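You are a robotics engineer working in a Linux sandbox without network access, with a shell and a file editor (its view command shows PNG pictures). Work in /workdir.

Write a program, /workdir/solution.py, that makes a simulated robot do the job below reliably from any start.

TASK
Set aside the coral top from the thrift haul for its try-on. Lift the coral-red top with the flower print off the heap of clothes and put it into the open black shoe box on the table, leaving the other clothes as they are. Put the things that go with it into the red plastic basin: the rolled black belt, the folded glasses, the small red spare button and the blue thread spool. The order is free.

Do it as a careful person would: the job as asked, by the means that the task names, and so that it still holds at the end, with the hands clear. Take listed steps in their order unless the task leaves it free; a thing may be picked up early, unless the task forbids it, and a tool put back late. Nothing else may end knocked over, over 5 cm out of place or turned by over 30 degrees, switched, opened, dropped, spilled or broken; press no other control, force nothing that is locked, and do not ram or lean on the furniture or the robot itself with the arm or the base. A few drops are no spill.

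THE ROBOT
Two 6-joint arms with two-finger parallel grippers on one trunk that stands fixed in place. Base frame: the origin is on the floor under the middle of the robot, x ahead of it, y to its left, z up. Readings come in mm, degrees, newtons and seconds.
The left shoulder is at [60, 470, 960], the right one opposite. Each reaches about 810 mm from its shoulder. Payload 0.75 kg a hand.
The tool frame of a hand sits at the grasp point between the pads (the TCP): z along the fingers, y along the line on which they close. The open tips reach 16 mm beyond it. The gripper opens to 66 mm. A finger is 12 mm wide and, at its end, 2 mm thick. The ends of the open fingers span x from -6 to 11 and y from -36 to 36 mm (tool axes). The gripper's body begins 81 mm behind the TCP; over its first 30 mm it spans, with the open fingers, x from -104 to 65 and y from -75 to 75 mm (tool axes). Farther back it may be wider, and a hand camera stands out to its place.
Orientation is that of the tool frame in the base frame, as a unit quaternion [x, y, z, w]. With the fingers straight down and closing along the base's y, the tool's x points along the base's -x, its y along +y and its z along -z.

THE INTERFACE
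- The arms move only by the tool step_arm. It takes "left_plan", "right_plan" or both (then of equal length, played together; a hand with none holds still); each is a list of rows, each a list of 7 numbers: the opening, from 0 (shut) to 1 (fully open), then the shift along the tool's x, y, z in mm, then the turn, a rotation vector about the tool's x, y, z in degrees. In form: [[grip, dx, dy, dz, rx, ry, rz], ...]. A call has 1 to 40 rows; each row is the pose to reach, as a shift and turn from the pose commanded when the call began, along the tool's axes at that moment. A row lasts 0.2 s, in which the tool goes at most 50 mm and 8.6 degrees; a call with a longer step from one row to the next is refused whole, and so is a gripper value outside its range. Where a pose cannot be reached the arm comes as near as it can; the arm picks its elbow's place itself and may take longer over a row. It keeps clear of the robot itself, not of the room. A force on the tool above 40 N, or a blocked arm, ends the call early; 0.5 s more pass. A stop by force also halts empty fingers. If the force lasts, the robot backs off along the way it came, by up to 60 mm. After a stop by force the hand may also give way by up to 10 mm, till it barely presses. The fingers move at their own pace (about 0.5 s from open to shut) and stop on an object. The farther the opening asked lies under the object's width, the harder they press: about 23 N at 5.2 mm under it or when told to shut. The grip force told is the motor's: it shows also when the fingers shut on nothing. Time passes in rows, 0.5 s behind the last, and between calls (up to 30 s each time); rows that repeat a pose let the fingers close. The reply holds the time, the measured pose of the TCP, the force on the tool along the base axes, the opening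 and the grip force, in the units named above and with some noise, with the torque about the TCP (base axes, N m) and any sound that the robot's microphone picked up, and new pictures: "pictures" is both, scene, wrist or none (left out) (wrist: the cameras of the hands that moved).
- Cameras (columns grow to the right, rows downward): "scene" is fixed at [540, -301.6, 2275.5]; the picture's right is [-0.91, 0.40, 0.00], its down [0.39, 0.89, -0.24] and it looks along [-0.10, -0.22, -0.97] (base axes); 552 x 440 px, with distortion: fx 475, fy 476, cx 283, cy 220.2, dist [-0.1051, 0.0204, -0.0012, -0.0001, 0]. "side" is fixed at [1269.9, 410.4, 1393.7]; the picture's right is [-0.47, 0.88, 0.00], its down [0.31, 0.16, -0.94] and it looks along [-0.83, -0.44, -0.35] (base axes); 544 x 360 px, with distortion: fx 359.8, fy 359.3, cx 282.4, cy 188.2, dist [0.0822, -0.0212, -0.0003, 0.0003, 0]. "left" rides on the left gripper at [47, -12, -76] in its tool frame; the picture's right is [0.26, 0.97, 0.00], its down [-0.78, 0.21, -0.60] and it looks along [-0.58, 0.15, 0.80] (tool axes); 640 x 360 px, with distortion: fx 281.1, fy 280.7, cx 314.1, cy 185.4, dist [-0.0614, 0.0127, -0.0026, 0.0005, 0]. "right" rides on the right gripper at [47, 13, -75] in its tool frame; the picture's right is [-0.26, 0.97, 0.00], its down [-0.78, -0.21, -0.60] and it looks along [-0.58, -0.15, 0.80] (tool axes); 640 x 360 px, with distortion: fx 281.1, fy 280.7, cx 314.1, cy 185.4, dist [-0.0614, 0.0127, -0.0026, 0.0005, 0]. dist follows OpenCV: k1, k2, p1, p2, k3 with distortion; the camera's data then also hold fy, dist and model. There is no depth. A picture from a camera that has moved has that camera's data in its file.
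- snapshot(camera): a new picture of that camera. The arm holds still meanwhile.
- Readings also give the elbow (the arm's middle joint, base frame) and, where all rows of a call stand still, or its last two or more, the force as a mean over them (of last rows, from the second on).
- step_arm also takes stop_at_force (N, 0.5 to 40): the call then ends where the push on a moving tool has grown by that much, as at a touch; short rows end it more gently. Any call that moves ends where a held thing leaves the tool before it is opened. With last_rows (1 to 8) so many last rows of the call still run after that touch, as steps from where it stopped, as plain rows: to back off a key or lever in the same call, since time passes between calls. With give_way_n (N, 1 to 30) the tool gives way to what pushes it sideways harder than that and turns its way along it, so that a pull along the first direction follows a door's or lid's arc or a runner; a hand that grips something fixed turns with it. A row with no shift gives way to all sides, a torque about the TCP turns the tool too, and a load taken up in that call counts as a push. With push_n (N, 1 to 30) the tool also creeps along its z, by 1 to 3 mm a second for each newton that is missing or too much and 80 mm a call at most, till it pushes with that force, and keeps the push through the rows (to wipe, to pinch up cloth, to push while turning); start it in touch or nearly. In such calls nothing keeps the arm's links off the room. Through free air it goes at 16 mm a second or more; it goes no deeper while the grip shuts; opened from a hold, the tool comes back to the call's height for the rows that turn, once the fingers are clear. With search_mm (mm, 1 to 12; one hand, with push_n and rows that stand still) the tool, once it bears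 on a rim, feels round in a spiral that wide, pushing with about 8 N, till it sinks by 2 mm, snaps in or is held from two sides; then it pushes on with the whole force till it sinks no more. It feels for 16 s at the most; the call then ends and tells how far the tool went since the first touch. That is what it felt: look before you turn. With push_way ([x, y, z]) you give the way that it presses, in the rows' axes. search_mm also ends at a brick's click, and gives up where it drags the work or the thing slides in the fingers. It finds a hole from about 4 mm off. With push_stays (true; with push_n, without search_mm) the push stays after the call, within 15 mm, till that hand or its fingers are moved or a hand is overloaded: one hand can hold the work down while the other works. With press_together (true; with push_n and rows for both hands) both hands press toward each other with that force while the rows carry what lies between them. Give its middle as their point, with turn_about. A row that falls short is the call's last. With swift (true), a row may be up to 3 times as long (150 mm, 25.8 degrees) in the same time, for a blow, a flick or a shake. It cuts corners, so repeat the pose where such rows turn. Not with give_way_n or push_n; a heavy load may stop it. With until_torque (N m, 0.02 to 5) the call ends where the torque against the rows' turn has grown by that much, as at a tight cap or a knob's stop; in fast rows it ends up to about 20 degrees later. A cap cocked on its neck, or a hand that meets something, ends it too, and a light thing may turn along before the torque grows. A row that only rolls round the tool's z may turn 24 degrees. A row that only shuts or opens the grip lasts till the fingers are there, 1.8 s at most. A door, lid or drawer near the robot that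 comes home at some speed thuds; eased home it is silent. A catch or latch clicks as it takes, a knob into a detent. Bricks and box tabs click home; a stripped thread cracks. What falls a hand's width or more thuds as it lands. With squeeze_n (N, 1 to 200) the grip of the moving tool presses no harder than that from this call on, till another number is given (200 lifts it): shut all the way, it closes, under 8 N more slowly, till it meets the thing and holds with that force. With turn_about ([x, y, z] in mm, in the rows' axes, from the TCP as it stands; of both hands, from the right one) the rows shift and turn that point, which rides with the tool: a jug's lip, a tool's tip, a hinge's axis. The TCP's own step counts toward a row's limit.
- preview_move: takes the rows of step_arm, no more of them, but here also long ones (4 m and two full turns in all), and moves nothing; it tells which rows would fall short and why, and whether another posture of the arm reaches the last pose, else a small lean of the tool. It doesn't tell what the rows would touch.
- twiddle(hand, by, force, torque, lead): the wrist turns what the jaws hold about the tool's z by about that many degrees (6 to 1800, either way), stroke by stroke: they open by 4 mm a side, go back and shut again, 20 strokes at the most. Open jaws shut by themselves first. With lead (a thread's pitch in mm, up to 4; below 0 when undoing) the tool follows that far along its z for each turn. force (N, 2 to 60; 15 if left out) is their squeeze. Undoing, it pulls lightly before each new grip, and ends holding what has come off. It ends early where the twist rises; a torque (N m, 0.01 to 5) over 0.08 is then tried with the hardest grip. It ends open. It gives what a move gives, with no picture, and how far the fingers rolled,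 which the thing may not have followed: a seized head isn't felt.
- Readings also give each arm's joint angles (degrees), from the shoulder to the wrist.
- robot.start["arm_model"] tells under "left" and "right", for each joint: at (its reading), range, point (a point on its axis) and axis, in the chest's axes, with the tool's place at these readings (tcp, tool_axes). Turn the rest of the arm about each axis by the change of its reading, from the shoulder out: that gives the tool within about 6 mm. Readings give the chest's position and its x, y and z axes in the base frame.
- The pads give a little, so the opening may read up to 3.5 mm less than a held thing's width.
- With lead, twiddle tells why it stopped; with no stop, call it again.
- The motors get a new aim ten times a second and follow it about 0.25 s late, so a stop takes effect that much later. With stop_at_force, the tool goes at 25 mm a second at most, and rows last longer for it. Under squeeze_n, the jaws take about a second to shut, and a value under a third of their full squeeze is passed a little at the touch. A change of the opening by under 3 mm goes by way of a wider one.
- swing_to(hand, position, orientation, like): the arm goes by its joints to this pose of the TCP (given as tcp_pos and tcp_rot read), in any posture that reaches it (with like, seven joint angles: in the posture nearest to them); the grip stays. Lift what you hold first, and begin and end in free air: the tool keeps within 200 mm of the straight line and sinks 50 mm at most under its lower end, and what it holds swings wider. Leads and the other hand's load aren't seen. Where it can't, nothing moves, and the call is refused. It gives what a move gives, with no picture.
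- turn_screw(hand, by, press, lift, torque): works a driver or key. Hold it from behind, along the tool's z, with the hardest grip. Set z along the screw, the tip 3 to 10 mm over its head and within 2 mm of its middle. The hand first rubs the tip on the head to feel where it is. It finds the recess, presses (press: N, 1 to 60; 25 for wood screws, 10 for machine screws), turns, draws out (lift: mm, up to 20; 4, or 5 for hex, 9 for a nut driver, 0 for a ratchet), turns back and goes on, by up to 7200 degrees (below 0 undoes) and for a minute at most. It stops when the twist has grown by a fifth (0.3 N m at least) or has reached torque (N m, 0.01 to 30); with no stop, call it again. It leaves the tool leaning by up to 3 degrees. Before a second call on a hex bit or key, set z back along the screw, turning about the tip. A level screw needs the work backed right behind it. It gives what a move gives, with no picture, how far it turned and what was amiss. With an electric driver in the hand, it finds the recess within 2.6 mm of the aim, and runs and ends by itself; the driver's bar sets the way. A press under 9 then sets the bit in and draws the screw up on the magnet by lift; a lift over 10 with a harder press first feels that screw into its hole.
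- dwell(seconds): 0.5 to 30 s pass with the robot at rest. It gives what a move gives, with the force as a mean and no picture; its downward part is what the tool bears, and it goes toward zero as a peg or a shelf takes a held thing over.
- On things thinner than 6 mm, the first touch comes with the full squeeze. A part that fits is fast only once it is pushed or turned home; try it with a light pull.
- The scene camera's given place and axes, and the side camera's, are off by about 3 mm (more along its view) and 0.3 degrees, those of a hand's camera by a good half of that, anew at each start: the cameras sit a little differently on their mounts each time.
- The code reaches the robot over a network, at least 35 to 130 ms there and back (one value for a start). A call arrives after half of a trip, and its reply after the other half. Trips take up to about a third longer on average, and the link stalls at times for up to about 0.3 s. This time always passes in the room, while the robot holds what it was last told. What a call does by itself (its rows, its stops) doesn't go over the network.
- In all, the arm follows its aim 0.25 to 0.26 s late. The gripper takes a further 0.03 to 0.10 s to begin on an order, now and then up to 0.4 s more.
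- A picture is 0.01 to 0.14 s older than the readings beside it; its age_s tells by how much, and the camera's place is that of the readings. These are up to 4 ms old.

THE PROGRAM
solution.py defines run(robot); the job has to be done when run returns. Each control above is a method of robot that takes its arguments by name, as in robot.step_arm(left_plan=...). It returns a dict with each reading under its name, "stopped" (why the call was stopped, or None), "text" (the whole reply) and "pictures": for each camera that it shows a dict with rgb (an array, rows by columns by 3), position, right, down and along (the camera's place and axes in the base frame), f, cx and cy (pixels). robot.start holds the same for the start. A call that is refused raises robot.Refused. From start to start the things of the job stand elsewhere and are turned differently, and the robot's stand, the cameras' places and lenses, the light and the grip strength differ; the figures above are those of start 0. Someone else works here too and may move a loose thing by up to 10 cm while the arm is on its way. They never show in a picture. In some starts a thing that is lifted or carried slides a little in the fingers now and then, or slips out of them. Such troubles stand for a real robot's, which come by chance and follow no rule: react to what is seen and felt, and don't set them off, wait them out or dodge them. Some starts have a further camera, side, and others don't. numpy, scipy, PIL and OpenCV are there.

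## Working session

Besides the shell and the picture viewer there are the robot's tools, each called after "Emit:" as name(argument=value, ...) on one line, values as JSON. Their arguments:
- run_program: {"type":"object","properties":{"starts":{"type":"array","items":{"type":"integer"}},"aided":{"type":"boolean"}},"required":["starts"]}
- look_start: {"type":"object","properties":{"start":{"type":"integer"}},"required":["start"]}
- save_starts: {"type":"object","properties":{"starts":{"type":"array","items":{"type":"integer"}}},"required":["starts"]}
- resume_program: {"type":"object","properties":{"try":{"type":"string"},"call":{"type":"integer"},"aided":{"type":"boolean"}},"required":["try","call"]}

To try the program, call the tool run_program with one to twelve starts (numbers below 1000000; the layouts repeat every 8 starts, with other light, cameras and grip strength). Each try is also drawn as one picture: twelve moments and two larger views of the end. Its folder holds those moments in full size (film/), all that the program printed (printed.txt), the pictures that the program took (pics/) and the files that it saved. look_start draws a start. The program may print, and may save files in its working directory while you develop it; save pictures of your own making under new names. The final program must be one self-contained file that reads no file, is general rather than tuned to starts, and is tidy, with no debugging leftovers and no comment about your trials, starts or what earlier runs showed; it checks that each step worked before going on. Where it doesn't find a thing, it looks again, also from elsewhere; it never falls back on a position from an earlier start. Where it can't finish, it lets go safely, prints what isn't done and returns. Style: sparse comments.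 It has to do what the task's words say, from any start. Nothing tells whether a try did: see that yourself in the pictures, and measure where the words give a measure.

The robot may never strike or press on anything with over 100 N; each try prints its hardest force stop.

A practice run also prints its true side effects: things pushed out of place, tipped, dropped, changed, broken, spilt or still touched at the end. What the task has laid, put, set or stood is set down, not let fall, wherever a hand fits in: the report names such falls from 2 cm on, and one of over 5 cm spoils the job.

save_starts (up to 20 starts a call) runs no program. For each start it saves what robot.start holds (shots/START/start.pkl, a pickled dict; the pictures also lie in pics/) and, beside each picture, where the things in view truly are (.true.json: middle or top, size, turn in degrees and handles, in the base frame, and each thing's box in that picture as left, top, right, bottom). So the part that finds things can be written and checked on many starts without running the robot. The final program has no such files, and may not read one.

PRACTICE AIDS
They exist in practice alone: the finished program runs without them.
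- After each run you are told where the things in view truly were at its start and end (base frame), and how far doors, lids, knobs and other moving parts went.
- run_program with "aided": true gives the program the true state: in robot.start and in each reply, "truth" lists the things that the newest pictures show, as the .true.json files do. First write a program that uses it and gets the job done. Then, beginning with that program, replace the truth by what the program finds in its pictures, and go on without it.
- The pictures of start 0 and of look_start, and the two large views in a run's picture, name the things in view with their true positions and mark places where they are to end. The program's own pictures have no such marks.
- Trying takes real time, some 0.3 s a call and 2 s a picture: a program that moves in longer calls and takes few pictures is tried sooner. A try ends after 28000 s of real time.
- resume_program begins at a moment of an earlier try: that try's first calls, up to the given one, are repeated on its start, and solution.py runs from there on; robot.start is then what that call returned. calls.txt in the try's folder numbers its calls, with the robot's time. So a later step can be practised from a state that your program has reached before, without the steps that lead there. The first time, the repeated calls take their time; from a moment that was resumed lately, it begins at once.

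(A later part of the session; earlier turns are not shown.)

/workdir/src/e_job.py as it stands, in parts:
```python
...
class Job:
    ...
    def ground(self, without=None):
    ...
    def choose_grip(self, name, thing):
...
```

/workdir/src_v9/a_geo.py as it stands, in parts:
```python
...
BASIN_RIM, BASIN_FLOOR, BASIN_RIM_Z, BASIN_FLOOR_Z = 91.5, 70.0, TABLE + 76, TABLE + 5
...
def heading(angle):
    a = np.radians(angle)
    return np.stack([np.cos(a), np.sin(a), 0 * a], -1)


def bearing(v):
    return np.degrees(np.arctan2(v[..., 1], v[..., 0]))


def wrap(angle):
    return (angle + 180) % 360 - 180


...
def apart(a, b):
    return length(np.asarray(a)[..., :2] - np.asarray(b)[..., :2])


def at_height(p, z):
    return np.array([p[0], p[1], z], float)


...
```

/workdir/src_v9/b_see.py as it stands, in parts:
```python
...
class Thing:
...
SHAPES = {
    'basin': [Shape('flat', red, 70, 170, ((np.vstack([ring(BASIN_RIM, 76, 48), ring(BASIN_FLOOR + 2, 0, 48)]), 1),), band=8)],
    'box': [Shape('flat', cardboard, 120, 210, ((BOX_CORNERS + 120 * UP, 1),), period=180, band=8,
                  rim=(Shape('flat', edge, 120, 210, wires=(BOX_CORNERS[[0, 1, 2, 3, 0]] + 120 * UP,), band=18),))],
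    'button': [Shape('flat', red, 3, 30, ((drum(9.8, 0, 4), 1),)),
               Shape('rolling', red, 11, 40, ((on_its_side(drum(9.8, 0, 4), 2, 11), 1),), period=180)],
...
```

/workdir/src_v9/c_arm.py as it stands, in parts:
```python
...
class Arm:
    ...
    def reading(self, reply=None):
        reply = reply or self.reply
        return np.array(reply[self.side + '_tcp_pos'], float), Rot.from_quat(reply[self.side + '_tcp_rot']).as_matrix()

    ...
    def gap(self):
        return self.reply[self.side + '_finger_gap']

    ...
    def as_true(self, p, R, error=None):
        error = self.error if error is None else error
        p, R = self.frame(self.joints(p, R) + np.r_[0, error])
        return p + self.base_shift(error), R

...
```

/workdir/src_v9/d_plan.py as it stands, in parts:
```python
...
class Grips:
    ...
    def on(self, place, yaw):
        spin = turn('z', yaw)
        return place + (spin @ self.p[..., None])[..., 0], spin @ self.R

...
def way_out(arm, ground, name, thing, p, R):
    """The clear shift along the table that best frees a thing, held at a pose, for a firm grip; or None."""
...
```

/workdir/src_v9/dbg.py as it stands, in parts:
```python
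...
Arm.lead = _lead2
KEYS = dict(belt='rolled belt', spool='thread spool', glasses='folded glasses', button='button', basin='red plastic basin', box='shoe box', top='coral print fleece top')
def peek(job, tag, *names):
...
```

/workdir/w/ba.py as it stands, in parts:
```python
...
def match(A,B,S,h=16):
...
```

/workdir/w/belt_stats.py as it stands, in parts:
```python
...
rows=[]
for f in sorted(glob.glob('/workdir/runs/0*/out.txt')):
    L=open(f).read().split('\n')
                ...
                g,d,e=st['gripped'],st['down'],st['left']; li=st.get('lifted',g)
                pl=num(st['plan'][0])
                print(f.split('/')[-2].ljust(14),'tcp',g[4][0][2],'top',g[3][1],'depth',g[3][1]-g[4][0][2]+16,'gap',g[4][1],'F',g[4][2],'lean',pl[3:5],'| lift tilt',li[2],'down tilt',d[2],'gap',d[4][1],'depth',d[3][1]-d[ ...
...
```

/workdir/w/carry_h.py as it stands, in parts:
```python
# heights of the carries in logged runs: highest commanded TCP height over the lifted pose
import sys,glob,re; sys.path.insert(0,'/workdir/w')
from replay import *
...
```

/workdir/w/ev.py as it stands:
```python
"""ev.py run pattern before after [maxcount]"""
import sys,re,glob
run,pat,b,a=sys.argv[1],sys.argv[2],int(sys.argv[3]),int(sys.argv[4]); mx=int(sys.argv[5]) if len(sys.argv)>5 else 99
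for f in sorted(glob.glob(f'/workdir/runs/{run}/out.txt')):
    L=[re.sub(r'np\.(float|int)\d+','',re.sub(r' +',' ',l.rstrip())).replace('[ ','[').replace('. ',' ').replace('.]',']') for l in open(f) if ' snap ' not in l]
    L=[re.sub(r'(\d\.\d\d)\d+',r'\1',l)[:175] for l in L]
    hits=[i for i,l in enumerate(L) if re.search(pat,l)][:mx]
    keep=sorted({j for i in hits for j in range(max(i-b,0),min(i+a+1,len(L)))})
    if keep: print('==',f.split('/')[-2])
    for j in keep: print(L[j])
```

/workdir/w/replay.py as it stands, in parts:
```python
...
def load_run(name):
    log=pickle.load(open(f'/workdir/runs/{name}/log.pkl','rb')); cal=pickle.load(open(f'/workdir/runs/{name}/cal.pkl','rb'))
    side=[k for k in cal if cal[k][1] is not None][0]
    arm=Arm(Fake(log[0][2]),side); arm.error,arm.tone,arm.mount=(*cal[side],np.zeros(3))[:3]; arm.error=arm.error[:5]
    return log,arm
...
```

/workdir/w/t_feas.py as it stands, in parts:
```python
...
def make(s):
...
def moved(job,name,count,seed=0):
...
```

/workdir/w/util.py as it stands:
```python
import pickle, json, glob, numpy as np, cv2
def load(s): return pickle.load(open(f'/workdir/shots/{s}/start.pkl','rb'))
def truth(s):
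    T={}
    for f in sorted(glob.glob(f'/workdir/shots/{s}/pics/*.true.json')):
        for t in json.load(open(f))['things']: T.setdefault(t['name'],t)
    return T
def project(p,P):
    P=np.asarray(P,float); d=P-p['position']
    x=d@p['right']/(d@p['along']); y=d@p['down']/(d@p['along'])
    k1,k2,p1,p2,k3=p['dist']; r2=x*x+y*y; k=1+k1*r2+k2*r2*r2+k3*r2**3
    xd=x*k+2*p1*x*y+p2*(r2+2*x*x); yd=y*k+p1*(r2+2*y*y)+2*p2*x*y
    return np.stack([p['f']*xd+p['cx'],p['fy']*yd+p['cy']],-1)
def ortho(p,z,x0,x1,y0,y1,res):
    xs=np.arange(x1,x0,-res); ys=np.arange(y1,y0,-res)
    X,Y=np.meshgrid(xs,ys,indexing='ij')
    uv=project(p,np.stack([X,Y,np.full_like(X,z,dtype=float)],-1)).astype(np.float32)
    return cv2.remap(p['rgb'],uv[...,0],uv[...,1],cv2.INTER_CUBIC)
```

```bash
cd /workdir && sed -i "s/pl=num(st\['plan'\]\[0\])/pl=num(st['plan'][0]) if 'plan' in st else [0]*6/" w/belt_stats.py && python3 w/belt_stats.py | sort -k9 -n | cut -c1-200
```

```text
015_start5     tcp 796.0 top 799.0 depth 19.0 gap 31.4 F 33 lean [0, 0] | lift tilt 1.0 down tilt 1.0 gap 31.4 depth 19.0 | shift 0.0 dz 0.0 basin 0.0
027_start218   tcp 796.0 top 799.0 depth 19.0 gap 31.4 F 33 lean [0.0, -0.0] | lift tilt 1.0 down tilt 1.0 gap 31.3 depth 19.0 | shift 0.0 dz -2.0 basin 0.0
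017_start7     tcp 793.0 top 798.0 depth 21.0 gap 31.5 F 33 lean [0, 0] | lift tilt 1.0 down tilt 2.0 gap 31.8 depth 22.0 | shift 3.2 dz -214.0 basin 3.2
016_start1     tcp 795.0 top 799.0 depth 20.0 gap 31.6 F 26 lean [0, 0] | lift tilt 0.0 down tilt 1.0 gap 31.5 depth 20.0 | shift 1.0 dz 0.0 basin 0.0
016_start6     tcp 795.0 top 799.0 depth 20.0 gap 31.6 F 24 lean [0, 0] | lift tilt 1.0 down tilt 4.0 gap 31.3 depth 20.0 | shift 1.4 dz 0.0 basin 0.0
018_start9     tcp 800.0 top 799.0 depth 15.0 gap 31.6 F 23 lean [0.0, -0.0] | lift tilt 0.0 down tilt 9.0 gap 31.5 depth 28.0 | shift 1.4 dz -7.0 basin 0.0
019_start9     tcp 795.0 top 799.0 depth 20.0 gap 31.6 F 22 lean [0.0, -0.0] | lift tilt 0.0 down tilt 0.0 gap 31.6 depth 20.0 | shift 1.4 dz -2.0 basin 0.0
021_start38    tcp 794.0 top 799.0 depth 21.0 gap 31.6 F 32 lean [0.0, -0.0] | lift tilt 1.0 down tilt 1.0 gap 31.6 depth 21.0 | shift 0.0 dz 0.0 basin 1.0
026_start206   tcp 796.0 top 799.0 depth 19.0 gap 31.6 F 20 lean [0.0, -0.0] | lift tilt 1.0 down tilt 1.0 gap 31.6 depth 19.0 | shift 1.0 dz 0.0 basin 0.0
026_start201   tcp 795.0 top 799.0 depth 20.0 gap 31.7 F 22 lean [0.0, -0.0] | lift tilt 1.0 down tilt 1.0 gap 31.7 depth 20.0 | shift 1.0 dz -2.0 basin 0.0
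028_start215   tcp 794.0 top 798.0 depth 20.0 gap 31.7 F 32 lean [-4.7, -1.8] | lift tilt 1.0 down tilt 1.0 gap 31.0 depth 12.0 | shift 5.1 dz 0.0 basin 1.4
021_start56    tcp 794.0 top 798.0 depth 20.0 gap 31.8 F 33 lean [0.0, -0.0] | lift tilt 1.0 down tilt 1.0 gap 31.8 depth 21.0 | shift 1.4 dz -1.0 basin 0.0
018_start15    tcp 795.0 top 799.0 depth 20.0 gap 31.9 F 23 lean [0.0, -0.0] | lift tilt 1.0 down tilt 0.0 gap 31.9 depth 18.0 | shift 0.0 dz 0.0 basin 0.0
026_start215   tcp 796.0 top 799.0 depth 19.0 gap 31.9 F 32 lean [-4.7, -1.8] | lift tilt 1.0 down tilt 1.0 gap 31.2 depth 16.0 | shift 0.0 dz 0.0 basin 0.0
018_start14    tcp 794.0 top 799.0 depth 21.0 gap 32.0 F 33 lean [-2.5, -4.3] | lift tilt 2.0 down tilt 1.0 gap 31.9 depth 20.0 | shift 0.0 dz -1.0 basin 0.0
025_start3     tcp 796.0 top 799.0 depth 19.0 gap 32.0 F 33 lean [-0.3, -15.0] | lift tilt 0.0 down tilt 1.0 gap 31.7 depth 17.0 | shift 3.2 dz -2.0 basin 0.0
025_start40    tcp 792.0 top 798.0 depth 22.0 gap 32.0 F 33 lean [0.0, -0.0] | lift tilt 1.0 down tilt 2.0 gap 31.5 depth 23.0 | shift 1.0 dz -1.0 basin 0.0
025_start63    tcp 795.0 top 799.0 depth 20.0 gap 32.0 F 33 lean [-4.7, -1.8] | lift tilt 2.0 down tilt 1.0 gap 32.0 depth 19.0 | shift 1.0 dz 0.0 basin 0.0
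015_start7     tcp 796.0 top 799.0 depth 19.0 gap 32.1 F 33 lean [0, 0] | lift tilt 1.0 down tilt 1.0 gap 32.1 depth 18.0 | shift 1.4 dz -1.0 basin 1.4
016_start4     tcp 793.0 top 799.0 depth 22.0 gap 32.1 F 33 lean [0, 0] | lift tilt 1.0 down tilt 1.0 gap 31.9 depth 21.0 | shift 1.4 dz 0.0 basin 1.4
025_start7     tcp 796.0 top 799.0 depth 19.0 gap 32.1 F 33 lean [-4.7, -1.8] | lift tilt 1.0 down tilt 1.0 gap 32.1 depth 18.0 | shift 0.0 dz 0.0 basin 0.0
027_start215   tcp 796.0 top 799.0 depth 19.0 gap 32.1 F 32 lean [-4.7, -1.8] | lift tilt 1.0 down tilt 1.0 gap 31.2 depth 17.0 | shift 1.4 dz 0.0 basin 0.0
018_start10    tcp 796.0 top 799.0 depth 19.0 gap 32.3 F 32 lean [0.0, -0.0] | lift tilt 2.0 down tilt 1.0 gap 32.0 depth 20.0 | shift 0.0 dz 0.0 basin 0.0
018_start11    tcp 796.0 top 799.0 depth 19.0 gap 32.3 F 21 lean [6.8, -13.4] | lift tilt 0.0 down tilt 1.0 gap 32.2 depth 18.0 | shift 1.0 dz -2.0 basin 0.0
019_start20    tcp 796.0 top 799.0 depth 19.0 gap 32.3 F 26 lean [-4.6, 1.9] | lift tilt 2.0 down tilt 1.0 gap 31.5 depth 19.0 | shift 1.0 dz -1.0 basin 0.0
028_start211   tcp 796.0 top 799.0 depth 19.0 gap 32.4 F 33 lean [0.5, -15.0] | lift tilt 1.0 down tilt 0.0 gap 32.1 depth 17.0 | shift 1.0 dz -1.0 basin 0.0
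027_start217   tcp 796.0 top 799.0 depth 19.0 gap 32.5 F 28 lean [0.0, -0.0] | lift tilt 0.0 down tilt 1.0 gap 32.2 depth 19.0 | shift 0.0 dz -1.0 basin 0.0
016_start2     tcp 796.0 top 799.0 depth 19.0 gap 32.8 F 33 lean [0, 0] | lift tilt 2.0 down tilt 2.0 gap 32.5 depth 20.0 | shift 0.0 dz -1.0 basin 0.0
021_start47    tcp 796.0 top 799.0 depth 19.0 gap 32.8 F 33 lean [2.1, -4.5] | lift tilt 0.0 down tilt 1.0 gap 32.8 depth 18.0 | shift 0.0 dz 0.0 basin 0.0
026_start200   tcp 796.0 top 799.0 depth 19.0 gap 33.0 F 33 lean [0.3, -5.0] | lift tilt 0.0 down tilt 1.0 gap 33.0 depth 20.0 | shift 3.2 dz 0.0 basin 2.2
028_start239   tcp 795.0 top 799.0 depth 20.0 gap 33.1 F 25 lean [2.1, -4.5] | lift tilt 0.0 down tilt 1.0 gap 33.4 depth 19.0 | shift 3.0 dz 0.0 basin 2.0
028_start245   tcp 795.0 top 799.0 depth 20.0 gap 33.1 F 34 lean [7.0, -13.3] | lift tilt 2.0 down tilt 1.0 gap 33.1 depth 18.0 | shift 0.0 dz -1.0 basin 0.0
019_start27    tcp 796.0 top 799.0 depth 19.0 gap 33.2 F 33 lean [-2.3, -9.7] | lift tilt 1.0 down tilt 1.0 gap 33.2 depth 20.0 | shift 0.0 dz -2.0 basin 0.0
016_start7     tcp 796.0 top 798.0 depth 18.0 gap 33.3 F 33 lean [0, 0] | lift tilt 0.0 down tilt 0.0 gap 33.3 depth 17.0 | shift 4.1 dz 0.0 basin 4.2
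018_start13    tcp 800.0 top 798.0 depth 14.0 gap 33.3 F 26 lean [2.0, -19.9] | lift tilt 2.0 down tilt 4.0 gap 32.9 depth 18.0 | shift 4.2 dz 0.0 basin 0.0
021_start36    tcp 795.0 top 798.0 depth 19.0 gap 33.3 F 24 lean [0.0, -0.0] | lift tilt 1.0 down tilt 1.0 gap 33.3 depth 19.0 | shift 2.0 dz -1.0 basin 2.0
025_start5     tcp 796.0 top 798.0 depth 18.0 gap 33.3 F 33 lean [7.0, -13.3] | lift tilt 1.0 down tilt 0.0 gap 33.3 depth 16.0 | shift 2.2 dz -1.0 basin 0.0
026_start204   tcp 795.0 top 799.0 depth 20.0 gap 33.3 F 33 lean [0.0, -0.0] | lift tilt 0.0 down tilt 0.0 gap 33.3 depth 21.0 | shift 1.0 dz -1.0 basin 2.0
027_start220   tcp 795.0 top 799.0 depth 20.0 gap 33.3 F 33 lean [0.0, -0.0] | lift tilt 2.0 down tilt 3.0 gap 31.4 depth 20.0 | shift 1.0 dz 0.0 basin 0.0
015_start0     tcp 795.0 top 799.0 depth 20.0 gap 33.4 F 23 lean [0, 0] | lift tilt 0.0 down tilt 1.0 gap 33.4 depth 21.0 | shift 4.2 dz 0.0 basin 3.2
018_start20    tcp 793.0 top 799.0 depth 22.0 gap 33.4 F 27 lean [0.0, -0.0] | lift tilt 2.0 down tilt 1.0 gap 33.4 depth 21.0 | shift 3.6 dz 0.0 basin 3.0
021_start42    tcp 795.0 top 799.0 depth 20.0 gap 33.4 F 26 lean [0.0, -0.0] | lift tilt 2.0 down tilt 1.0 gap 33.4 depth 20.0 | shift 4.5 dz -2.0 basin 7.1
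026_start202   tcp 794.0 top 799.0 depth 21.0 gap 33.4 F 33 lean [0.0, -0.0] | lift tilt 2.0 down tilt 1.0 gap 33.4 depth 21.0 | shift 3.6 dz -1.0 basin 4.5
027_start223   tcp 796.0 top 799.0 depth 19.0 gap 33.5 F 33 lean [0.0, -0.0] | lift tilt 0.0 down tilt 1.0 gap 33.5 depth 18.0 | shift 4.5 dz 0.0 basin 2.2
027_start231   tcp 795.0 top 798.0 depth 19.0 gap 33.5 F 33 lean [0.0, -0.0] | lift tilt 0.0 down tilt 0.0 gap 33.5 depth 19.0 | shift 1.4 dz 0.0 basin 4.2
019_start32    tcp 796.0 top 799.0 depth 19.0 gap 33.6 F 25 lean [8.5, 5.3] | lift tilt 1.0 down tilt 0.0 gap 33.4 depth 18.0 | shift 0.0 dz -1.0 basin 0.0
021_start37    tcp 796.0 top 798.0 depth 18.0 gap 33.6 F 24 lean [7.0, -13.3] | lift tilt 1.0 down tilt 1.0 gap 33.3 depth 18.0 | shift 0.0 dz -3.0 basin 0.0
021_start39    tcp 794.0 top 799.0 depth 21.0 gap 33.6 F 24 lean [2.1, -4.6] | lift tilt 0.0 down tilt 1.0 gap 33.6 depth 20.0 | shift 4.1 dz 0.0 basin 3.2
021_start41    tcp 802.0 top 798.0 depth 12.0 gap 33.6 F 33 lean [0.0, -0.0] | lift tilt 1.0 down tilt 1.0 gap 33.1 depth 12.0 | shift 2.2 dz -1.0 basin 1.4
021_start50    tcp 794.0 top 799.0 depth 21.0 gap 33.6 F 25 lean [0.0, -0.0] | lift tilt 1.0 down tilt 1.0 gap 33.6 depth 20.0 | shift 5.8 dz -1.0 basin 7.1
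027_start221   tcp 797.0 top 799.0 depth 18.0 gap 33.6 F 33 lean [6.3, -13.6] | lift tilt 1.0 down tilt 1.0 gap 33.6 depth 17.0 | shift 0.0 dz 0.0 basin 0.0
028_start221   tcp 797.0 top 799.0 depth 18.0 gap 33.6 F 34 lean [6.3, -13.6] | lift tilt 1.0 down tilt 1.0 gap 33.6 depth 18.0 | shift 0.0 dz 0.0 basin 0.0
028_start232   tcp 794.0 top 799.0 depth 21.0 gap 33.6 F 33 lean [0.3, -5.0] | lift tilt 0.0 down tilt 1.0 gap 33.4 depth 20.0 | shift 5.0 dz 65.0 basin 4.5
028_start247   tcp 794.0 top 799.0 depth 21.0 gap 33.6 F 28 lean [0.0, -0.0] | lift tilt 0.0 down tilt 0.0 gap 33.7 depth 18.0 | shift 4.5 dz 69.0 basin 5.0
015_start3     tcp 795.0 top 799.0 depth 20.0 gap 33.8 F 33 lean [0, 0] | lift tilt 0.0 down tilt 1.0 gap 33.5 depth 19.0 | shift 4.1 dz -2.0 basin 0.0
021_start45    tcp 796.0 top 799.0 depth 19.0 gap 33.8 F 24 lean [3.2, -14.6] | lift tilt 1.0 down tilt 5.0 gap 31.5 depth 19.0 | shift 2.8 dz -1.0 basin 0.0
028_start240   tcp 795.0 top 798.0 depth 19.0 gap 33.8 F 33 lean [8.5, 5.3] | lift tilt 1.0 down tilt 1.0 gap 33.8 depth 19.0 | shift 0.0 dz 0.0 basin 0.0
026_start208   tcp 795.0 top 799.0 depth 20.0 gap 33.9 F 32 lean [8.5, 5.3] | lift tilt 0.0 down tilt 7.0 gap 31.9 depth 25.0 | shift 1.4 dz -7.0 basin 0.0
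026_start213   tcp 795.0 top 798.0 depth 19.0 gap 33.9 F 33 lean [7.0, -13.3] | lift tilt 1.0 down tilt 1.0 gap 33.9 depth 19.0 | shift 0.0 dz 0.0 basin 0.0
014_start0     tcp 794.0 top 799.0 depth 21.0 gap 34.0 F 24 lean [0, 0] | lift tilt 0.0 down tilt 1.0 gap 34.0 depth 21.0 | shift 2.2 dz 0.0 basin 0.0
026_start207   tcp 793.0 top 799.0 depth 22.0 gap 34.0 F 32 lean [0.0, -0.0] | lift tilt 0.0 down tilt 1.0 gap 33.8 depth 21.0 | shift 1.0 dz 0.0 basin 2.8
027_start229   tcp 796.0 top 799.0 depth 19.0 gap 34.0 F 27 lean [7.0, -13.3] | lift tilt 1.0 down tilt 2.0 gap 34.0 depth 20.0 | shift 0.0 dz -1.0 basin 0.0
020_start32    tcp 795.0 top 798.0 depth 19.0 gap 34.1 F 25 lean [8.5, 5.3] | lift tilt 2.0 down tilt 1.0 gap 33.8 depth 19.0 | shift 0.0 dz -1.0 basin 0.0
028_start237   tcp 796.0 top 799.0 depth 19.0 gap 34.2 F 22 lean [7.0, -13.3] | lift tilt 1.0 down tilt 0.0 gap 34.0 depth 17.0 | shift 0.0 dz -3.0 basin 0.0
027_start216   tcp 793.0 top 799.0 depth 22.0 gap 34.3 F 24 lean [2.3, 4.5] | lift tilt 1.0 down tilt 0.0 gap 34.0 depth 21.0 | shift 1.0 dz -2.0 basin 1.0
021_start40    tcp 797.0 top 799.0 depth 18.0 gap 34.6 F 33 lean [-1.1, -20.0] | lift tilt 0.0 down tilt 4.0 gap 33.8 depth 23.0 | shift 1.0 dz -4.0 basin 0.0
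021_start48    tcp 796.0 top 799.0 depth 19.0 gap 34.7 F 33 lean [12.7, 8.0] | lift tilt 5.0 down tilt 5.0 gap 33.5 depth 21.0 | shift 0.0 dz -4.0 basin 0.0
019_start13    tcp 793.0 top 799.0 depth 22.0 gap 34.8 F 26 lean [7.0, -13.3] | lift tilt 1.0 down tilt 1.0 gap 34.8 depth 20.0 | shift 0.0 dz -1.0 basin 0.0
027_start224   tcp 796.0 top 799.0 depth 19.0 gap 34.9 F 33 lean [12.7, 8.0] | lift tilt 1.0 down tilt 2.0 gap 34.0 depth 20.0 | shift 2.2 dz -2.0 basin 2.2
018_start24    tcp 796.0 top 798.0 depth 18.0 gap 35.0 F 32 lean [12.7, 8.0] | lift tilt 2.0 down tilt 2.0 gap 33.9 depth 20.0 | shift 1.4 dz -1.0 basin 2.2
014_start3     tcp 797.0 top 798.0 depth 17.0 gap 35.3 F 32 lean [0, 0] | lift tilt 3.0 down tilt 3.0 gap 34.2 depth 21.0 | shift 2.2 dz -4.0 basin 1.0
016_start5     tcp 792.0 top 798.0 depth 22.0 gap 35.9 F 33 lean [0, 0] | lift tilt 2.0 down tilt 7.0 gap 34.0 depth 29.0 | shift 2.0 dz -3.0 basin 1.4
025_start0     tcp 792.0 top 798.0 depth 22.0 gap 35.9 F 23 lean [8.5, 5.3] | lift tilt 5.0 down tilt 4.0 gap 34.3 depth 26.0 | shift 1.0 dz -4.0 basin 1.4
028_start205   tcp 798.0 top 798.0 depth 16.0 gap 36.0 F 33 lean [8.6, -23.5] | lift tilt 1.0 down tilt 1.0 gap 35.5 depth 15.0 | shift 1.4 dz -1.0 basin 1.0
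```

```bash
cd /workdir && cat w/replay.py | head -40; cat > w/belt_az.py <<'E'
import re,glob,pickle,sys,os
sys.path.insert(0,'/workdir/w')
from replay import *
out=[]
for f in sorted(glob.glob('/workdir/runs/0*/out.txt')):
    run=f.split('/')[-2]
    if int(run[:3])<18: continue
    L=open(f).read().split('\n'); n=None; got=None
    for l in L:
        m=re.match(r'  #(\d+) ',l)
        if m: n=int(m.group(1))
        if l.startswith('   PEEK gripped belt'): got=n; break
    if got is None or not os.path.exists(f.replace('out.txt','log.pkl')): continue
    try: log,arm=load_run(run)
    except Exception as e: print(run,e); continue
    r=log[got-1][2]; t=[t for t in log[got][2]['truth'] if t['name']=='rolled belt']
    if not t: continue
    p,R=arm.as_true(*arm.reading(r)); t=t[0]
    c=np.array(t['centre'])-16*heading(t['yaw'])
    y=R[:,1]*np.sign((p-c)@R[:,1])
    out.append((wrap(bearing(y)-t['yaw']),r[arm.side+'_finger_gap'],np.degrees(np.arcsin(R[2,0])),np.degrees(np.arcsin(y[2])),(p-c)@R[:,0],run))
for o in sorted(out): print('az %.0f gap %.1f lean %.0f side %.0f xoff %.1f %s'%o)
E
python3 w/belt_az.py
```

```text
"""Helpers: rebuild arm and views from a run's log."""
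import pickle,sys,numpy as np,importlib.util
src=''.join(open(f'/workdir/src/{f}').read() for f in ('a_geo.py','b_see.py','c_arm.py','d_plan.py','e_job.py'))
def dbg(*a): pass
def peek(*a): pass
exec(src)
np.set_printoptions(suppress=True,precision=1,linewidth=200)
class Fake:
    def __init__(s,start): s.start=start
def load_run(name):
    log=pickle.load(open(f'/workdir/runs/{name}/log.pkl','rb')); cal=pickle.load(open(f'/workdir/runs/{name}/cal.pkl','rb'))
    side=[k for k in cal if cal[k][1] is not None][0]
    arm=Arm(Fake(log[0][2]),side); arm.error,arm.tone,arm.mount=(*cal[side],np.zeros(3))[:3]; arm.error=arm.error[:5]
    return log,arm
def true_of(reply,word):
    return next((t for t in reply.get('truth',[]) if word in t['name']),None)
def wrist_calls(log,arm):
    return [i for i,(n,k,r) in enumerate(log) if n=='step_arm' and k.get('pictures') in('wrist','both')]
az -117 gap 33.8 lean -16 side 0 xoff -7.4 021_start45
az -111 gap 36.0 lean -25 side -0 xoff -9.4 028_start205
az -105 gap 1.8 lean -11 side -0 xoff 52.0 019_start27
az -103 gap 33.6 lean -15 side 0 xoff -7.4 027_start221
az -101 gap 33.6 lean -15 side 0 xoff -7.8 028_start221
az -101 gap 34.8 lean -15 side -1 xoff -7.6 019_start13
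az -100 gap 35.9 lean 10 side 1 xoff 0.7 025_start0
az -100 gap 35.0 lean 15 side -0 xoff 1.8 018_start24
az -100 gap 34.0 lean -16 side -0 xoff -7.7 027_start229
az -99 gap 34.9 lean 15 side -1 xoff 1.3 027_start224
az -99 gap 34.2 lean -15 side -0 xoff -7.8 028_start237
az -99 gap 34.7 lean 15 side -0 xoff 2.2 021_start48
az -99 gap 33.6 lean -15 side 0 xoff -7.7 026_start205
az -99 gap 33.9 lean -15 side 0 xoff -7.7 026_start213
az -98 gap 33.9 lean 10 side -0 xoff 0.9 026_start208
az -98 gap 33.8 lean 10 side -0 xoff 0.1 028_start240
az -98 gap 33.3 lean -16 side -0 xoff -7.7 025_start5
az -98 gap 34.1 lean 10 side 0 xoff 1.0 020_start32
az -98 gap 33.6 lean -15 side -0 xoff -7.5 021_start37
az -96 gap 33.6 lean 10 side -1 xoff 0.8 019_start32
az -96 gap 33.1 lean -15 side 0 xoff -7.6 028_start245
az -88 gap 32.0 lean -15 side -0 xoff -3.5 025_start3
az -86 gap 32.3 lean 6 side 1 xoff -1.0 019_start20
az -86 gap 32.0 lean -5 side -1 xoff -2.5 018_start14
az -86 gap 32.3 lean -15 side 0 xoff -3.4 018_start11
az -85 gap 32.3 lean -0 side -0 xoff -1.8 018_start10
az -85 gap 32.4 lean -15 side -0 xoff -2.5 028_start211
az -72 gap 33.4 lean -0 side -0 xoff -2.8 026_start202
az -71 gap 34.0 lean 0 side 0 xoff 0.1 026_start207
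az -71 gap 33.5 lean 0 side 0 xoff 0.0 027_start231
az -70 gap 33.6 lean 0 side 0 xoff -0.1 028_start247
az -67 gap 33.5 lean -0 side -0 xoff 0.1 027_start223
az -65 gap 34.3 lean 5 side -0 xoff 0.3 027_start216
az -57 gap 31.8 lean -0 side 0 xoff -1.7 021_start56
az -56 gap 32.0 lean 0 side 0 xoff -0.8 025_start40
az -51 gap 31.9 lean -0 side 0 xoff 0.4 018_start15
az -43 gap 32.8 lean -5 side -0 xoff -3.1 021_start47
az -43 gap 33.6 lean -5 side -0 xoff -3.5 028_start232
az -43 gap 33.1 lean -5 side -0 xoff -3.1 028_start239
az -42 gap 34.6 lean -20 side -0 xoff -7.1 021_start40
az -42 gap 33.0 lean -5 side 0 xoff -4.1 026_start200
az -41 gap 33.6 lean -5 side 0 xoff -3.1 021_start39
az 43 gap 33.6 lean -1 side -1 xoff -5.0 021_start41
az 44 gap 33.3 lean -21 side -0 xoff -6.5 018_start13
az 45 gap 32.5 lean -0 side -0 xoff -2.5 027_start217
az 48 gap 32.1 lean -5 side 0 xoff -1.2 025_start7
az 49 gap 32.1 lean -5 side -0 xoff -1.7 027_start215
az 49 gap 31.9 lean -5 side 0 xoff -0.6 026_start215
az 50 gap 32.0 lean -5 side 0 xoff -1.1 025_start63
az 51 gap 31.7 lean -5 side -0 xoff -1.1 028_start215
az 64 gap 33.3 lean -0 side 0 xoff 0.3 026_start204
az 65 gap 33.3 lean 0 side -0 xoff -0.1 027_start220
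az 66 gap 33.3 lean -0 side 0 xoff 0.3 021_start36
az 67 gap 33.4 lean 1 side -1 xoff -1.1 018_start20
az 74 gap 33.4 lean 0 side -0 xoff -2.8 021_start42
az 76 gap 33.6 lean -0 side -0 xoff -2.8 021_start50
az 89 gap 31.4 lean -0 side 0 xoff -3.6 027_start218
az 90 gap 31.6 lean 0 side 1 xoff -0.3 021_start38
az 90 gap 31.6 lean -0 side -0 xoff -6.4 018_start9
az 91 gap 31.7 lean -0 side -0 xoff 0.6 026_start201
az 91 gap 31.6 lean -0 side 0 xoff -0.7 019_start9
az 93 gap 31.6 lean -0 side -0 xoff -1.0 026_start206
```

```bash
cd /workdir && python3 w/ev.py '028_start215' 'button|shift|check \[' 0 0 40; python3 w/ev.py '028_start247' 'button|shift|check \[' 0 0 40; ls runs/028_start215; cat runs/028_start215/printed.txt | head -20
```

```text
== 028_start215
spot button (array([659.1, -635.1, 760 ]), 0, 'flat', (0.72), (4.72))
inspect button [658.9 -634.5 760 ] 0 flat 0.82 2.0
check [-0.5 -0.1 0 ] 0.84 1.0 24
 PEEK before grip button:[657, -637, 762] y33.0 t3 z[760.0, 765.0]
 PEEK gripped button:[657, -637, 762] y33.0 t3 z[760.0, 765.0]
shift [-34.5 28.9 0 ]
 PEEK dragged button:[625, -607, 764] y33.0 t3 z[762.0, 767.0]
inspect button [628.6 -605.2 760 ] 0 flat 0.83 2.0
check [-8.7 24 0 ] 0.0 1.0 24
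button: it has moved
inspect button [676.3 -687.9 760 ] 0 flat 0.79 1.99
inspect button [677 -687 760] 0 flat 0.75 0.90
button: the hand has no way to it
inspect button [676.8 -687.3 760 ] 0 flat 0.73 0.93
button: the hand has no way to it
check [0.8 1.8 0 ] 0.76 0.77 24
check [-0.1 0.8 0 ] 0.71 0.75 8
check [-0.3 -0.1 0 ] 0.67 1.0 24
check [0.1 -0.1 0 ] 0.73 0.99 8
check [0.3 -0.6 0 ] 0.64 0.82 24
check [0.1 -0.8 0 ] 0.53 0.84 8
shift [55.8 22 0 ]
check [-0.1 -1.1 0 ] 0.68 0.85 24
check [1.1 -0.9 0 ] 0.64 0.82 8
spot button None
spot button (array([675.9, -689.9, 760 ]), 0, 'flat', (0.53), (0.69))
inspect button [676.8 -687.1 760 ] 0 flat 0.73 0.86
button: the hand has no way to it
inspect button [676.7 -687.1 760 ] 0 flat 0.72 0.87
button: the hand has no way to it
inspect button [676.9 -687 760 ] 0 flat 0.77 0.90
button: the hand has no way to it
inspect button [677 -687.1 760 ] 0 flat 0.76 0.89
button: the hand has no way to it
spot button None
spot button (array([676 , -689.5, 760 ]), 0, 'flat', (0.48), (0.61))
inspect button [676.9 -687.1 760 ] 0 flat 0.71 0.88
button: the hand has no way to it
inspect button [676.7 -687.2 760 ] 0 flat 0.73 0.93
button: the hand has no way to it
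== 028_start247
spot button (array([659.5, -634.7, 760 ]), 0, 'flat', (0.77), (4.00))
inspect button [659.5 -634.4 760 ] 0 flat 0.83 2.0
check [0.5 -0.1 0 ] 0.83 1.0 24
 PEEK before grip button:[657, -637, 762] y33.0 t2 z[760.0, 765.0]
 PEEK gripped button:[657, -637, 762] y33.0 t2 z[760.0, 765.0]
shift [-34.5 28.9 0 ]
 PEEK dragged button:[624, -607, 763] y23.0 t2 z[761.0, 765.0]
inspect button [626.8 -605.2 760 ] 0 flat 0.85 2.0
check [-6.6 24 0 ] 0.0 1.0 24
button: it has moved
inspect button [652.6 -666.9 760 ] 0 flat 0.82 2.0
inspect button [652.6 -666.6 760 ] 0 flat 0.82 1.46
button: the hand has no way to it
inspect button [652.5 -666.6 760 ] 0 flat 0.82 1.50
button: the hand has no way to it
check [1.4 -0.6 0 ] 0.79 0.58 24
check [0.7 0.2 0 ] 0.79 0.56 8
check [-0.2 0.1 0 ] 0.75 0.99 24
check [-0.5 -0.2 0 ] 0.76 0.99 8
check [0 -0 0] 0.67 0.79 24
check [3.8 2.6 0 ] 0.52 0.82 8
shift [41.3 43.5 0 ]
check [1.7 -2.2 0 ] 0.60 0.83 24
check [1.5 -2.4 0 ] 0.61 0.84 8
spot button (array([652.8, -668.2, 760 ]), 0, 'flat', (0.67), (0.76))
inspect button [652.8 -665.6 760 ] 0 flat 0.76 0.87
button: the hand has no way to it
inspect button [653.2 -665.8 760 ] 0 flat 0.73 0.88
button: the hand has no way to it
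inspect button [653.3 -665.8 760 ] 0 flat 0.75 0.89
button: the hand has no way to it
inspect button [652.6 -665.6 760 ] 0 flat 0.73 0.87
button: the hand has no way to it
spot button (array([652.4, -667.9, 760 ]), 0, 'flat', (0.65), (0.64))
inspect button [652.8 -665.6 760 ] 0 flat 0.75 0.88
button: the hand has no way to it
inspect button [653.1 -665.7 760 ] 0 flat 0.74 0.85
button: the hand has no way to it
inspect button [652.7 -665.5 760 ] 0 flat 0.74 0.87
button: the hand has no way to it
cal.pkl
calls.txt
film
film.png
log.pkl
out.txt
pics
printed.txt
solution.py
button: it has moved
button: the hand has no way to it
button: the hand has no way to it
button: the hand has no way to it
button: the hand has no way to it
button: the hand has no way to it
button: the hand has no way to it
button: the hand has no way to it
button: the hand has no way to it
button: the hand has no way to it
button: the hand has no way to it
Not done: the button into the basin, the top into the box.
```

```bash
cd /workdir && cat w/t_feas.py; cat w/t_out3.py
```

```text
import sys,time; sys.path.insert(0,'/workdir/w')
import replay
from replay import *
from util import load,truth
from multiprocessing import Pool
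KEY=(('button','button'),('belt','rolled belt'),('spool','thread spool'),('glasses','folded glasses'))
def make(s):
    st=load(s); T=truth(s); f=Fake(st); f.Refused=KeyError; f.snapshot=lambda camera: st
    job=Job(f); at=lambda n: at_height(T[n]['centre'],760)
    job.basin=Thing(SHAPES['basin'][0],at('red plastic basin')); job.box=Thing(SHAPES['box'][0],at('shoe box'),T['shoe box']['yaw'])
    job.heap=at('coral print fleece top'); job.fruit=find_fruit(job.without_vessels([job.scene()])[0],job.basin.place,job.heap)
    job.arm=min(job.arms,key=lambda a:apart(a.shoulder,job.basin.place)); job.outward=bearing(job.basin.place-job.arm.shoulder)
    job.way=np.sign(wrap(job.outward-bearing(job.heap-job.arm.shoulder)))
    for n,k in KEY:
        if k in T: job.lying[n]=Thing(SHAPES[n][0],at(k),T[k]['yaw'])
    return job
def moved(job,name,count,seed=0):
    rng=np.random.default_rng(seed); th=job.lying[name]; full=job.ground(name); full.maps[0][full.maps[0]>TABLE+100]*=1
    g=Ground(job.arm.shoulder); g.add(job.basin.points(ring(BASIN_RIM,76))); g.add(job.box.points(BOX_CORNERS+120*UP))
    if job.fruit is not None: g.add(at_height(job.fruit.mean(0),0)+ring(140,TABLE+122))
    for n,t in job.lying.items():
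        if n!=name: g.add(t.points(t.body()))
    out=[]
    while len(out)<count:
        t=replace(th,place=th.place+rng.uniform(40,100)*heading(rng.uniform(0,360)))
        if g.rise(t.points(t.body()*[1,1,0]),10)<=0.5: out.append(t)
    return out
def one(a):
    s,name=a; cv2.setNumThreads(1); job=make(s)
    if name not in job.lying: return f'{s} {name} -'
    ts=moved(job,name,40); job.lying={}; ground=job.ground(); g=grips_for(name,ts[0]); bad=[]; soft=0
    for t in ts:
        c=pick_costs(job.arm,ground,t,g)
        if c.min()>=BLOCKED: bad.append(f"({apart(t.place,job.arm.shoulder):.0f},{apart(t.place,job.basin.place):.0f})")
        elif not g.firm[c.argmin()]: soft+=1
    return f'{s} {name} no way {len(bad)}/40 drag {soft} (r,basin): '+' '.join(bad[:9])
if __name__=='__main__':
    with Pool(2) as p: print('\n'.join(p.map(one,[(s,n) for n in sys.argv[1:] for s in (0,9,10,3,12,5,14,7)],1)))
from t_feas import *
rows=np.array([(yaw,lean,side) for yaw in range(0,360,5) for lean in range(-25,51,5) for side in (0,-4,4)])
def show(job,name,t,tag):
    ground=job.ground(name); g=grips_for(name,t); c=pick_costs(job.arm,ground,t,g); i=c.argmin()
    txt=f'{tag} {name} r={apart(t.place,job.arm.shoulder):.0f} b={apart(t.place,job.basin.place):.0f} cost {c[i]:.0f} firm {g.firm[i]} {rows[i] if name=="button" else ""}'
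    if not g.firm[i] and c[i]<BLOCKED:
        t0=time.time(); sh=way_out(job.arm,ground,name,t,*g[i].on(t.place,t.yaw)); txt+=f' shift {sh} {time.time()-t0:.1f}s'
        if sh is not None:
            t2=replace(t,place=t.place+sh); c=pick_costs(job.arm,ground,t2,g); i=c.argmin(); txt+=f' -> {t2.place[:2]} cost {c[i]:.0f} firm {g.firm[i]} {rows[i,1:] if name=="button" else ""}'
    print(txt)
for s in (0,7,5):
  for gone in ([], ['spool']):
    for d in ([0,0,0],[2,0,0],[-2,0,0],[0,2,0],[0,-2,0]):
        job=make(s)
        for k in gone: job.lying.pop(k)
        t=job.lying['button']; t=replace(t,place=t.place+d)
        show(job,'button',t,(s,gone,d))
```

```bash
cd /workdir/w && nproc && time python3 t_feas.py button belt spool glasses
```

```text
2
0 button no way 8/40 drag 21 (r,basin): (691,146) (685,144) (660,120) (722,193) (661,127) (725,192) (694,127) (713,171)
9 button no way 0/40 drag 0 (r,basin): 
10 button no way 0/40 drag 0 (r,basin): 
3 button no way 0/40 drag 11 (r,basin): 
12 button no way 0/40 drag 1 (r,basin): 
5 button no way 0/40 drag 11 (r,basin): 
14 button no way 1/40 drag 9 (r,basin): (627,112)
7 button no way 1/40 drag 28 (r,basin): (685,126)
0 belt no way 0/40 drag 0 (r,basin): 
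9 belt no way 0/40 drag 0 (r,basin): 
10 belt no way 0/40 drag 0 (r,basin): 
3 belt no way 0/40 drag 0 (r,basin): 
12 belt no way 0/40 drag 0 (r,basin): 
5 belt no way 0/40 drag 0 (r,basin): 
14 belt no way 0/40 drag 0 (r,basin): 
7 belt no way 0/40 drag 0 (r,basin): 
0 spool no way 0/40 drag 0 (r,basin): 
9 spool no way 5/40 drag 0 (r,basin): (757,280) (763,296) (762,274) (765,307) (744,271)
10 spool no way 0/40 drag 0 (r,basin): 
3 spool no way 4/40 drag 0 (r,basin): (696,130) (738,197) (732,168) (743,211)
12 spool no way 0/40 drag 0 (r,basin): 
5 spool no way 0/40 drag 0 (r,basin): 
14 spool no way 0/40 drag 0 (r,basin): 
7 spool no way 0/40 drag 0 (r,basin): 
0 glasses no way 0/40 drag 0 (r,basin): 
9 glasses no way 4/40 drag 5 (r,basin): (392,185) (306,272) (366,212) (362,215)
10 glasses no way 3/40 drag 4 (r,basin): (339,185) (252,272) (312,212)
3 glasses no way 0/40 drag 0 (r,basin): 
12 glasses no way 3/40 drag 4 (r,basin): (392,185) (306,272) (366,212)
5 glasses no way 0/40 drag 0 (r,basin): 
14 glasses no way 3/40 drag 5 (r,basin): (384,193) (298,280) (358,220)
7 glasses no way 0/40 drag 6 (r,basin): 
real	0m25.688s
user	0m47.642s
sys	0m1.933s
```

View /workdir/runs/028_start215/film.png

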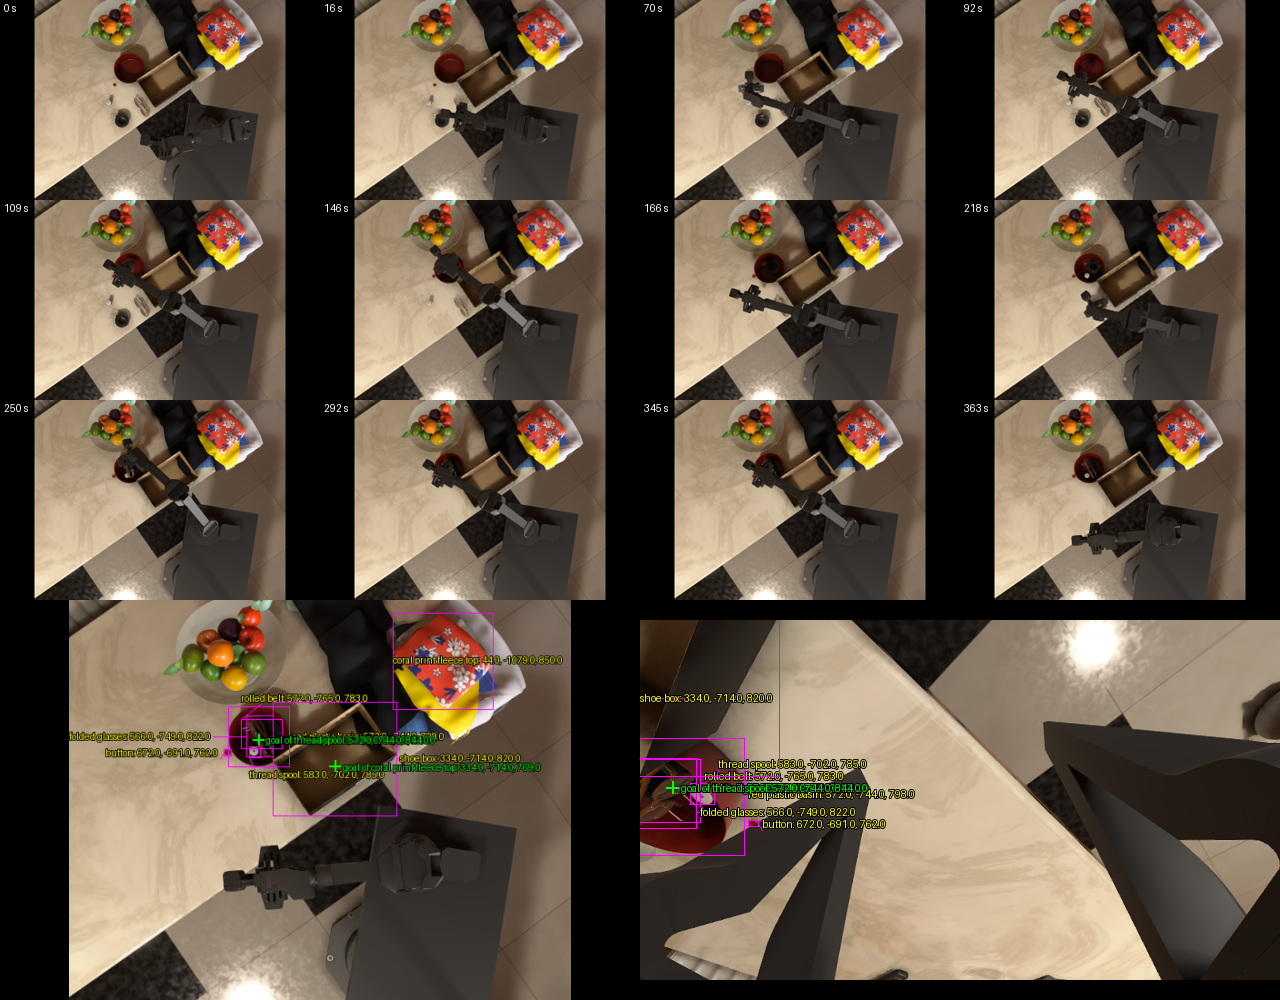

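```bash
cd /workdir/w && cat > t_chain.py <<'E'
"""Whole planning chain for things displaced at random."""
from t_feas import *
def chain(job,name,t):
    steps=''
    for _ in range(4):
        try: g=job.choose_grip(name,t)
        except Trouble as e: return steps+('N' if 'hand has no' in str(e) else 'R')
        if g.firm[0]: return steps+'ok'
        sh=way_out(job.arm,job.ground(without=name),name,t,*g[0].on(t.place,t.yaw),*([g.opening] if way_out.__code__.co_argcount>6 else []))
        if sh is None: return steps+('S' if g.opening>5 else 'N')
        steps+='d' if g.opening>5 else 'p'; t=replace(t,place=t.place+sh)
    return steps+'L'
def one(a):
    s,name,n=a; cv2.setNumThreads(1); job=make(s)
    if name not in job.lying: return f'{s} {name} -'
    if name=='belt': job.lying[name]=replace(job.lying[name],place=job.lying[name].place-16*heading(job.lying[name].yaw),tail=SHAPES['buckle'][0].wires)
    ts=moved(job,name,n)
    if name=='button' and s in (7,): job.lying[name]=replace(job.lying[name],place=np.array([625,-607,760.])); ts=moved(job,name,n)
    job.lying={}; out={}
    if name in('spool','glasses'): job.contents['belt']=Thing(SHAPES['belt'][0],at_height(job.basin.place+22*heading(job.outward+90),BASIN_FLOOR_Z),job.outward-35,tail=SHAPES['buckle'][0].wires)
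    for t in ts: out.setdefault(chain(job,name,t),[]).append(t)
    return f'{s} {name} '+'; '.join(f'{k} {len(v)}'+('' if k.endswith('ok') else ' '+' '.join(f"({t.place[0]:.0f},{t.place[1]:.0f}|{apart(t.place,job.arm.shoulder):.0f},{apart(t.place,job.basin.place):.0f})" for t in v[:5])) for k,v in sorted(out.items()))
if __name__=='__main__':
    with Pool(2) as p: print('\n'.join(p.map(one,[(s,n,int(sys.argv[1])) for n in sys.argv[2:] for s in (0,9,10,3,12,5,14,7)],1)))
E
time python3 t_chain.py 30 button spool glasses belt; cd ..; grep -h "it has moved" runs/02[4-8]*/printed.txt | sort | uniq -c
```

```text
0 button N 6 (712,-697|691,146) (708,-693|685,144) (681,-692|660,120) (753,-672|722,193) (686,-684|661,127); S 6 (735,-699|713,168) (726,-682|699,164) (758,-665|725,201) (729,-687|703,165) (723,-672|693,166); dok 9; ok 9
9 button ok 30
10 button ok 30
3 button dok 7; ok 23
12 button dok 1; ok 29
5 button dok 7; ok 23
14 button N 1 (678,581|627,112); dok 5; ok 24
7 button dok 15; ok 15
0 spool ok 30
9 spool N 4 (774,721|757,280) (774,738|763,296) (784,707|762,274) (771,752|765,307); ok 26
10 spool ok 30
3 spool N 4 (686,774|696,130) (699,839|738,197) (709,808|732,168) (696,853|743,211); ok 26
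12 spool ok 30
5 spool ok 30
14 spool ok 30
7 spool ok 30
0 glasses ok 30
9 glasses N 3 (449,520|392,185) (362,523|306,272) (422,521|366,212); dok 4; ok 23
10 glasses N 3 (399,470|339,185) (312,473|252,272) (372,471|312,212); dok 2; ok 25
3 glasses ok 30
12 glasses N 3 (449,520|392,185) (362,523|306,272) (422,521|366,212); dok 2; ok 25
5 glasses ok 30
14 glasses N 3 (441,521|384,193) (354,524|298,280) (414,522|358,220); dok 3; ok 24
7 glasses dok 5; ok 25
0 belt ok 30
9 belt ok 30
10 belt ok 30
3 belt ok 30
12 belt ok 30
5 belt ok 30
14 belt ok 30
7 belt ok 30
      1 belt: it has moved
      3 button: it has moved
      2 glasses: it has moved
real	2m21.111s
user	4m9.298s
sys	0m24.580s
```

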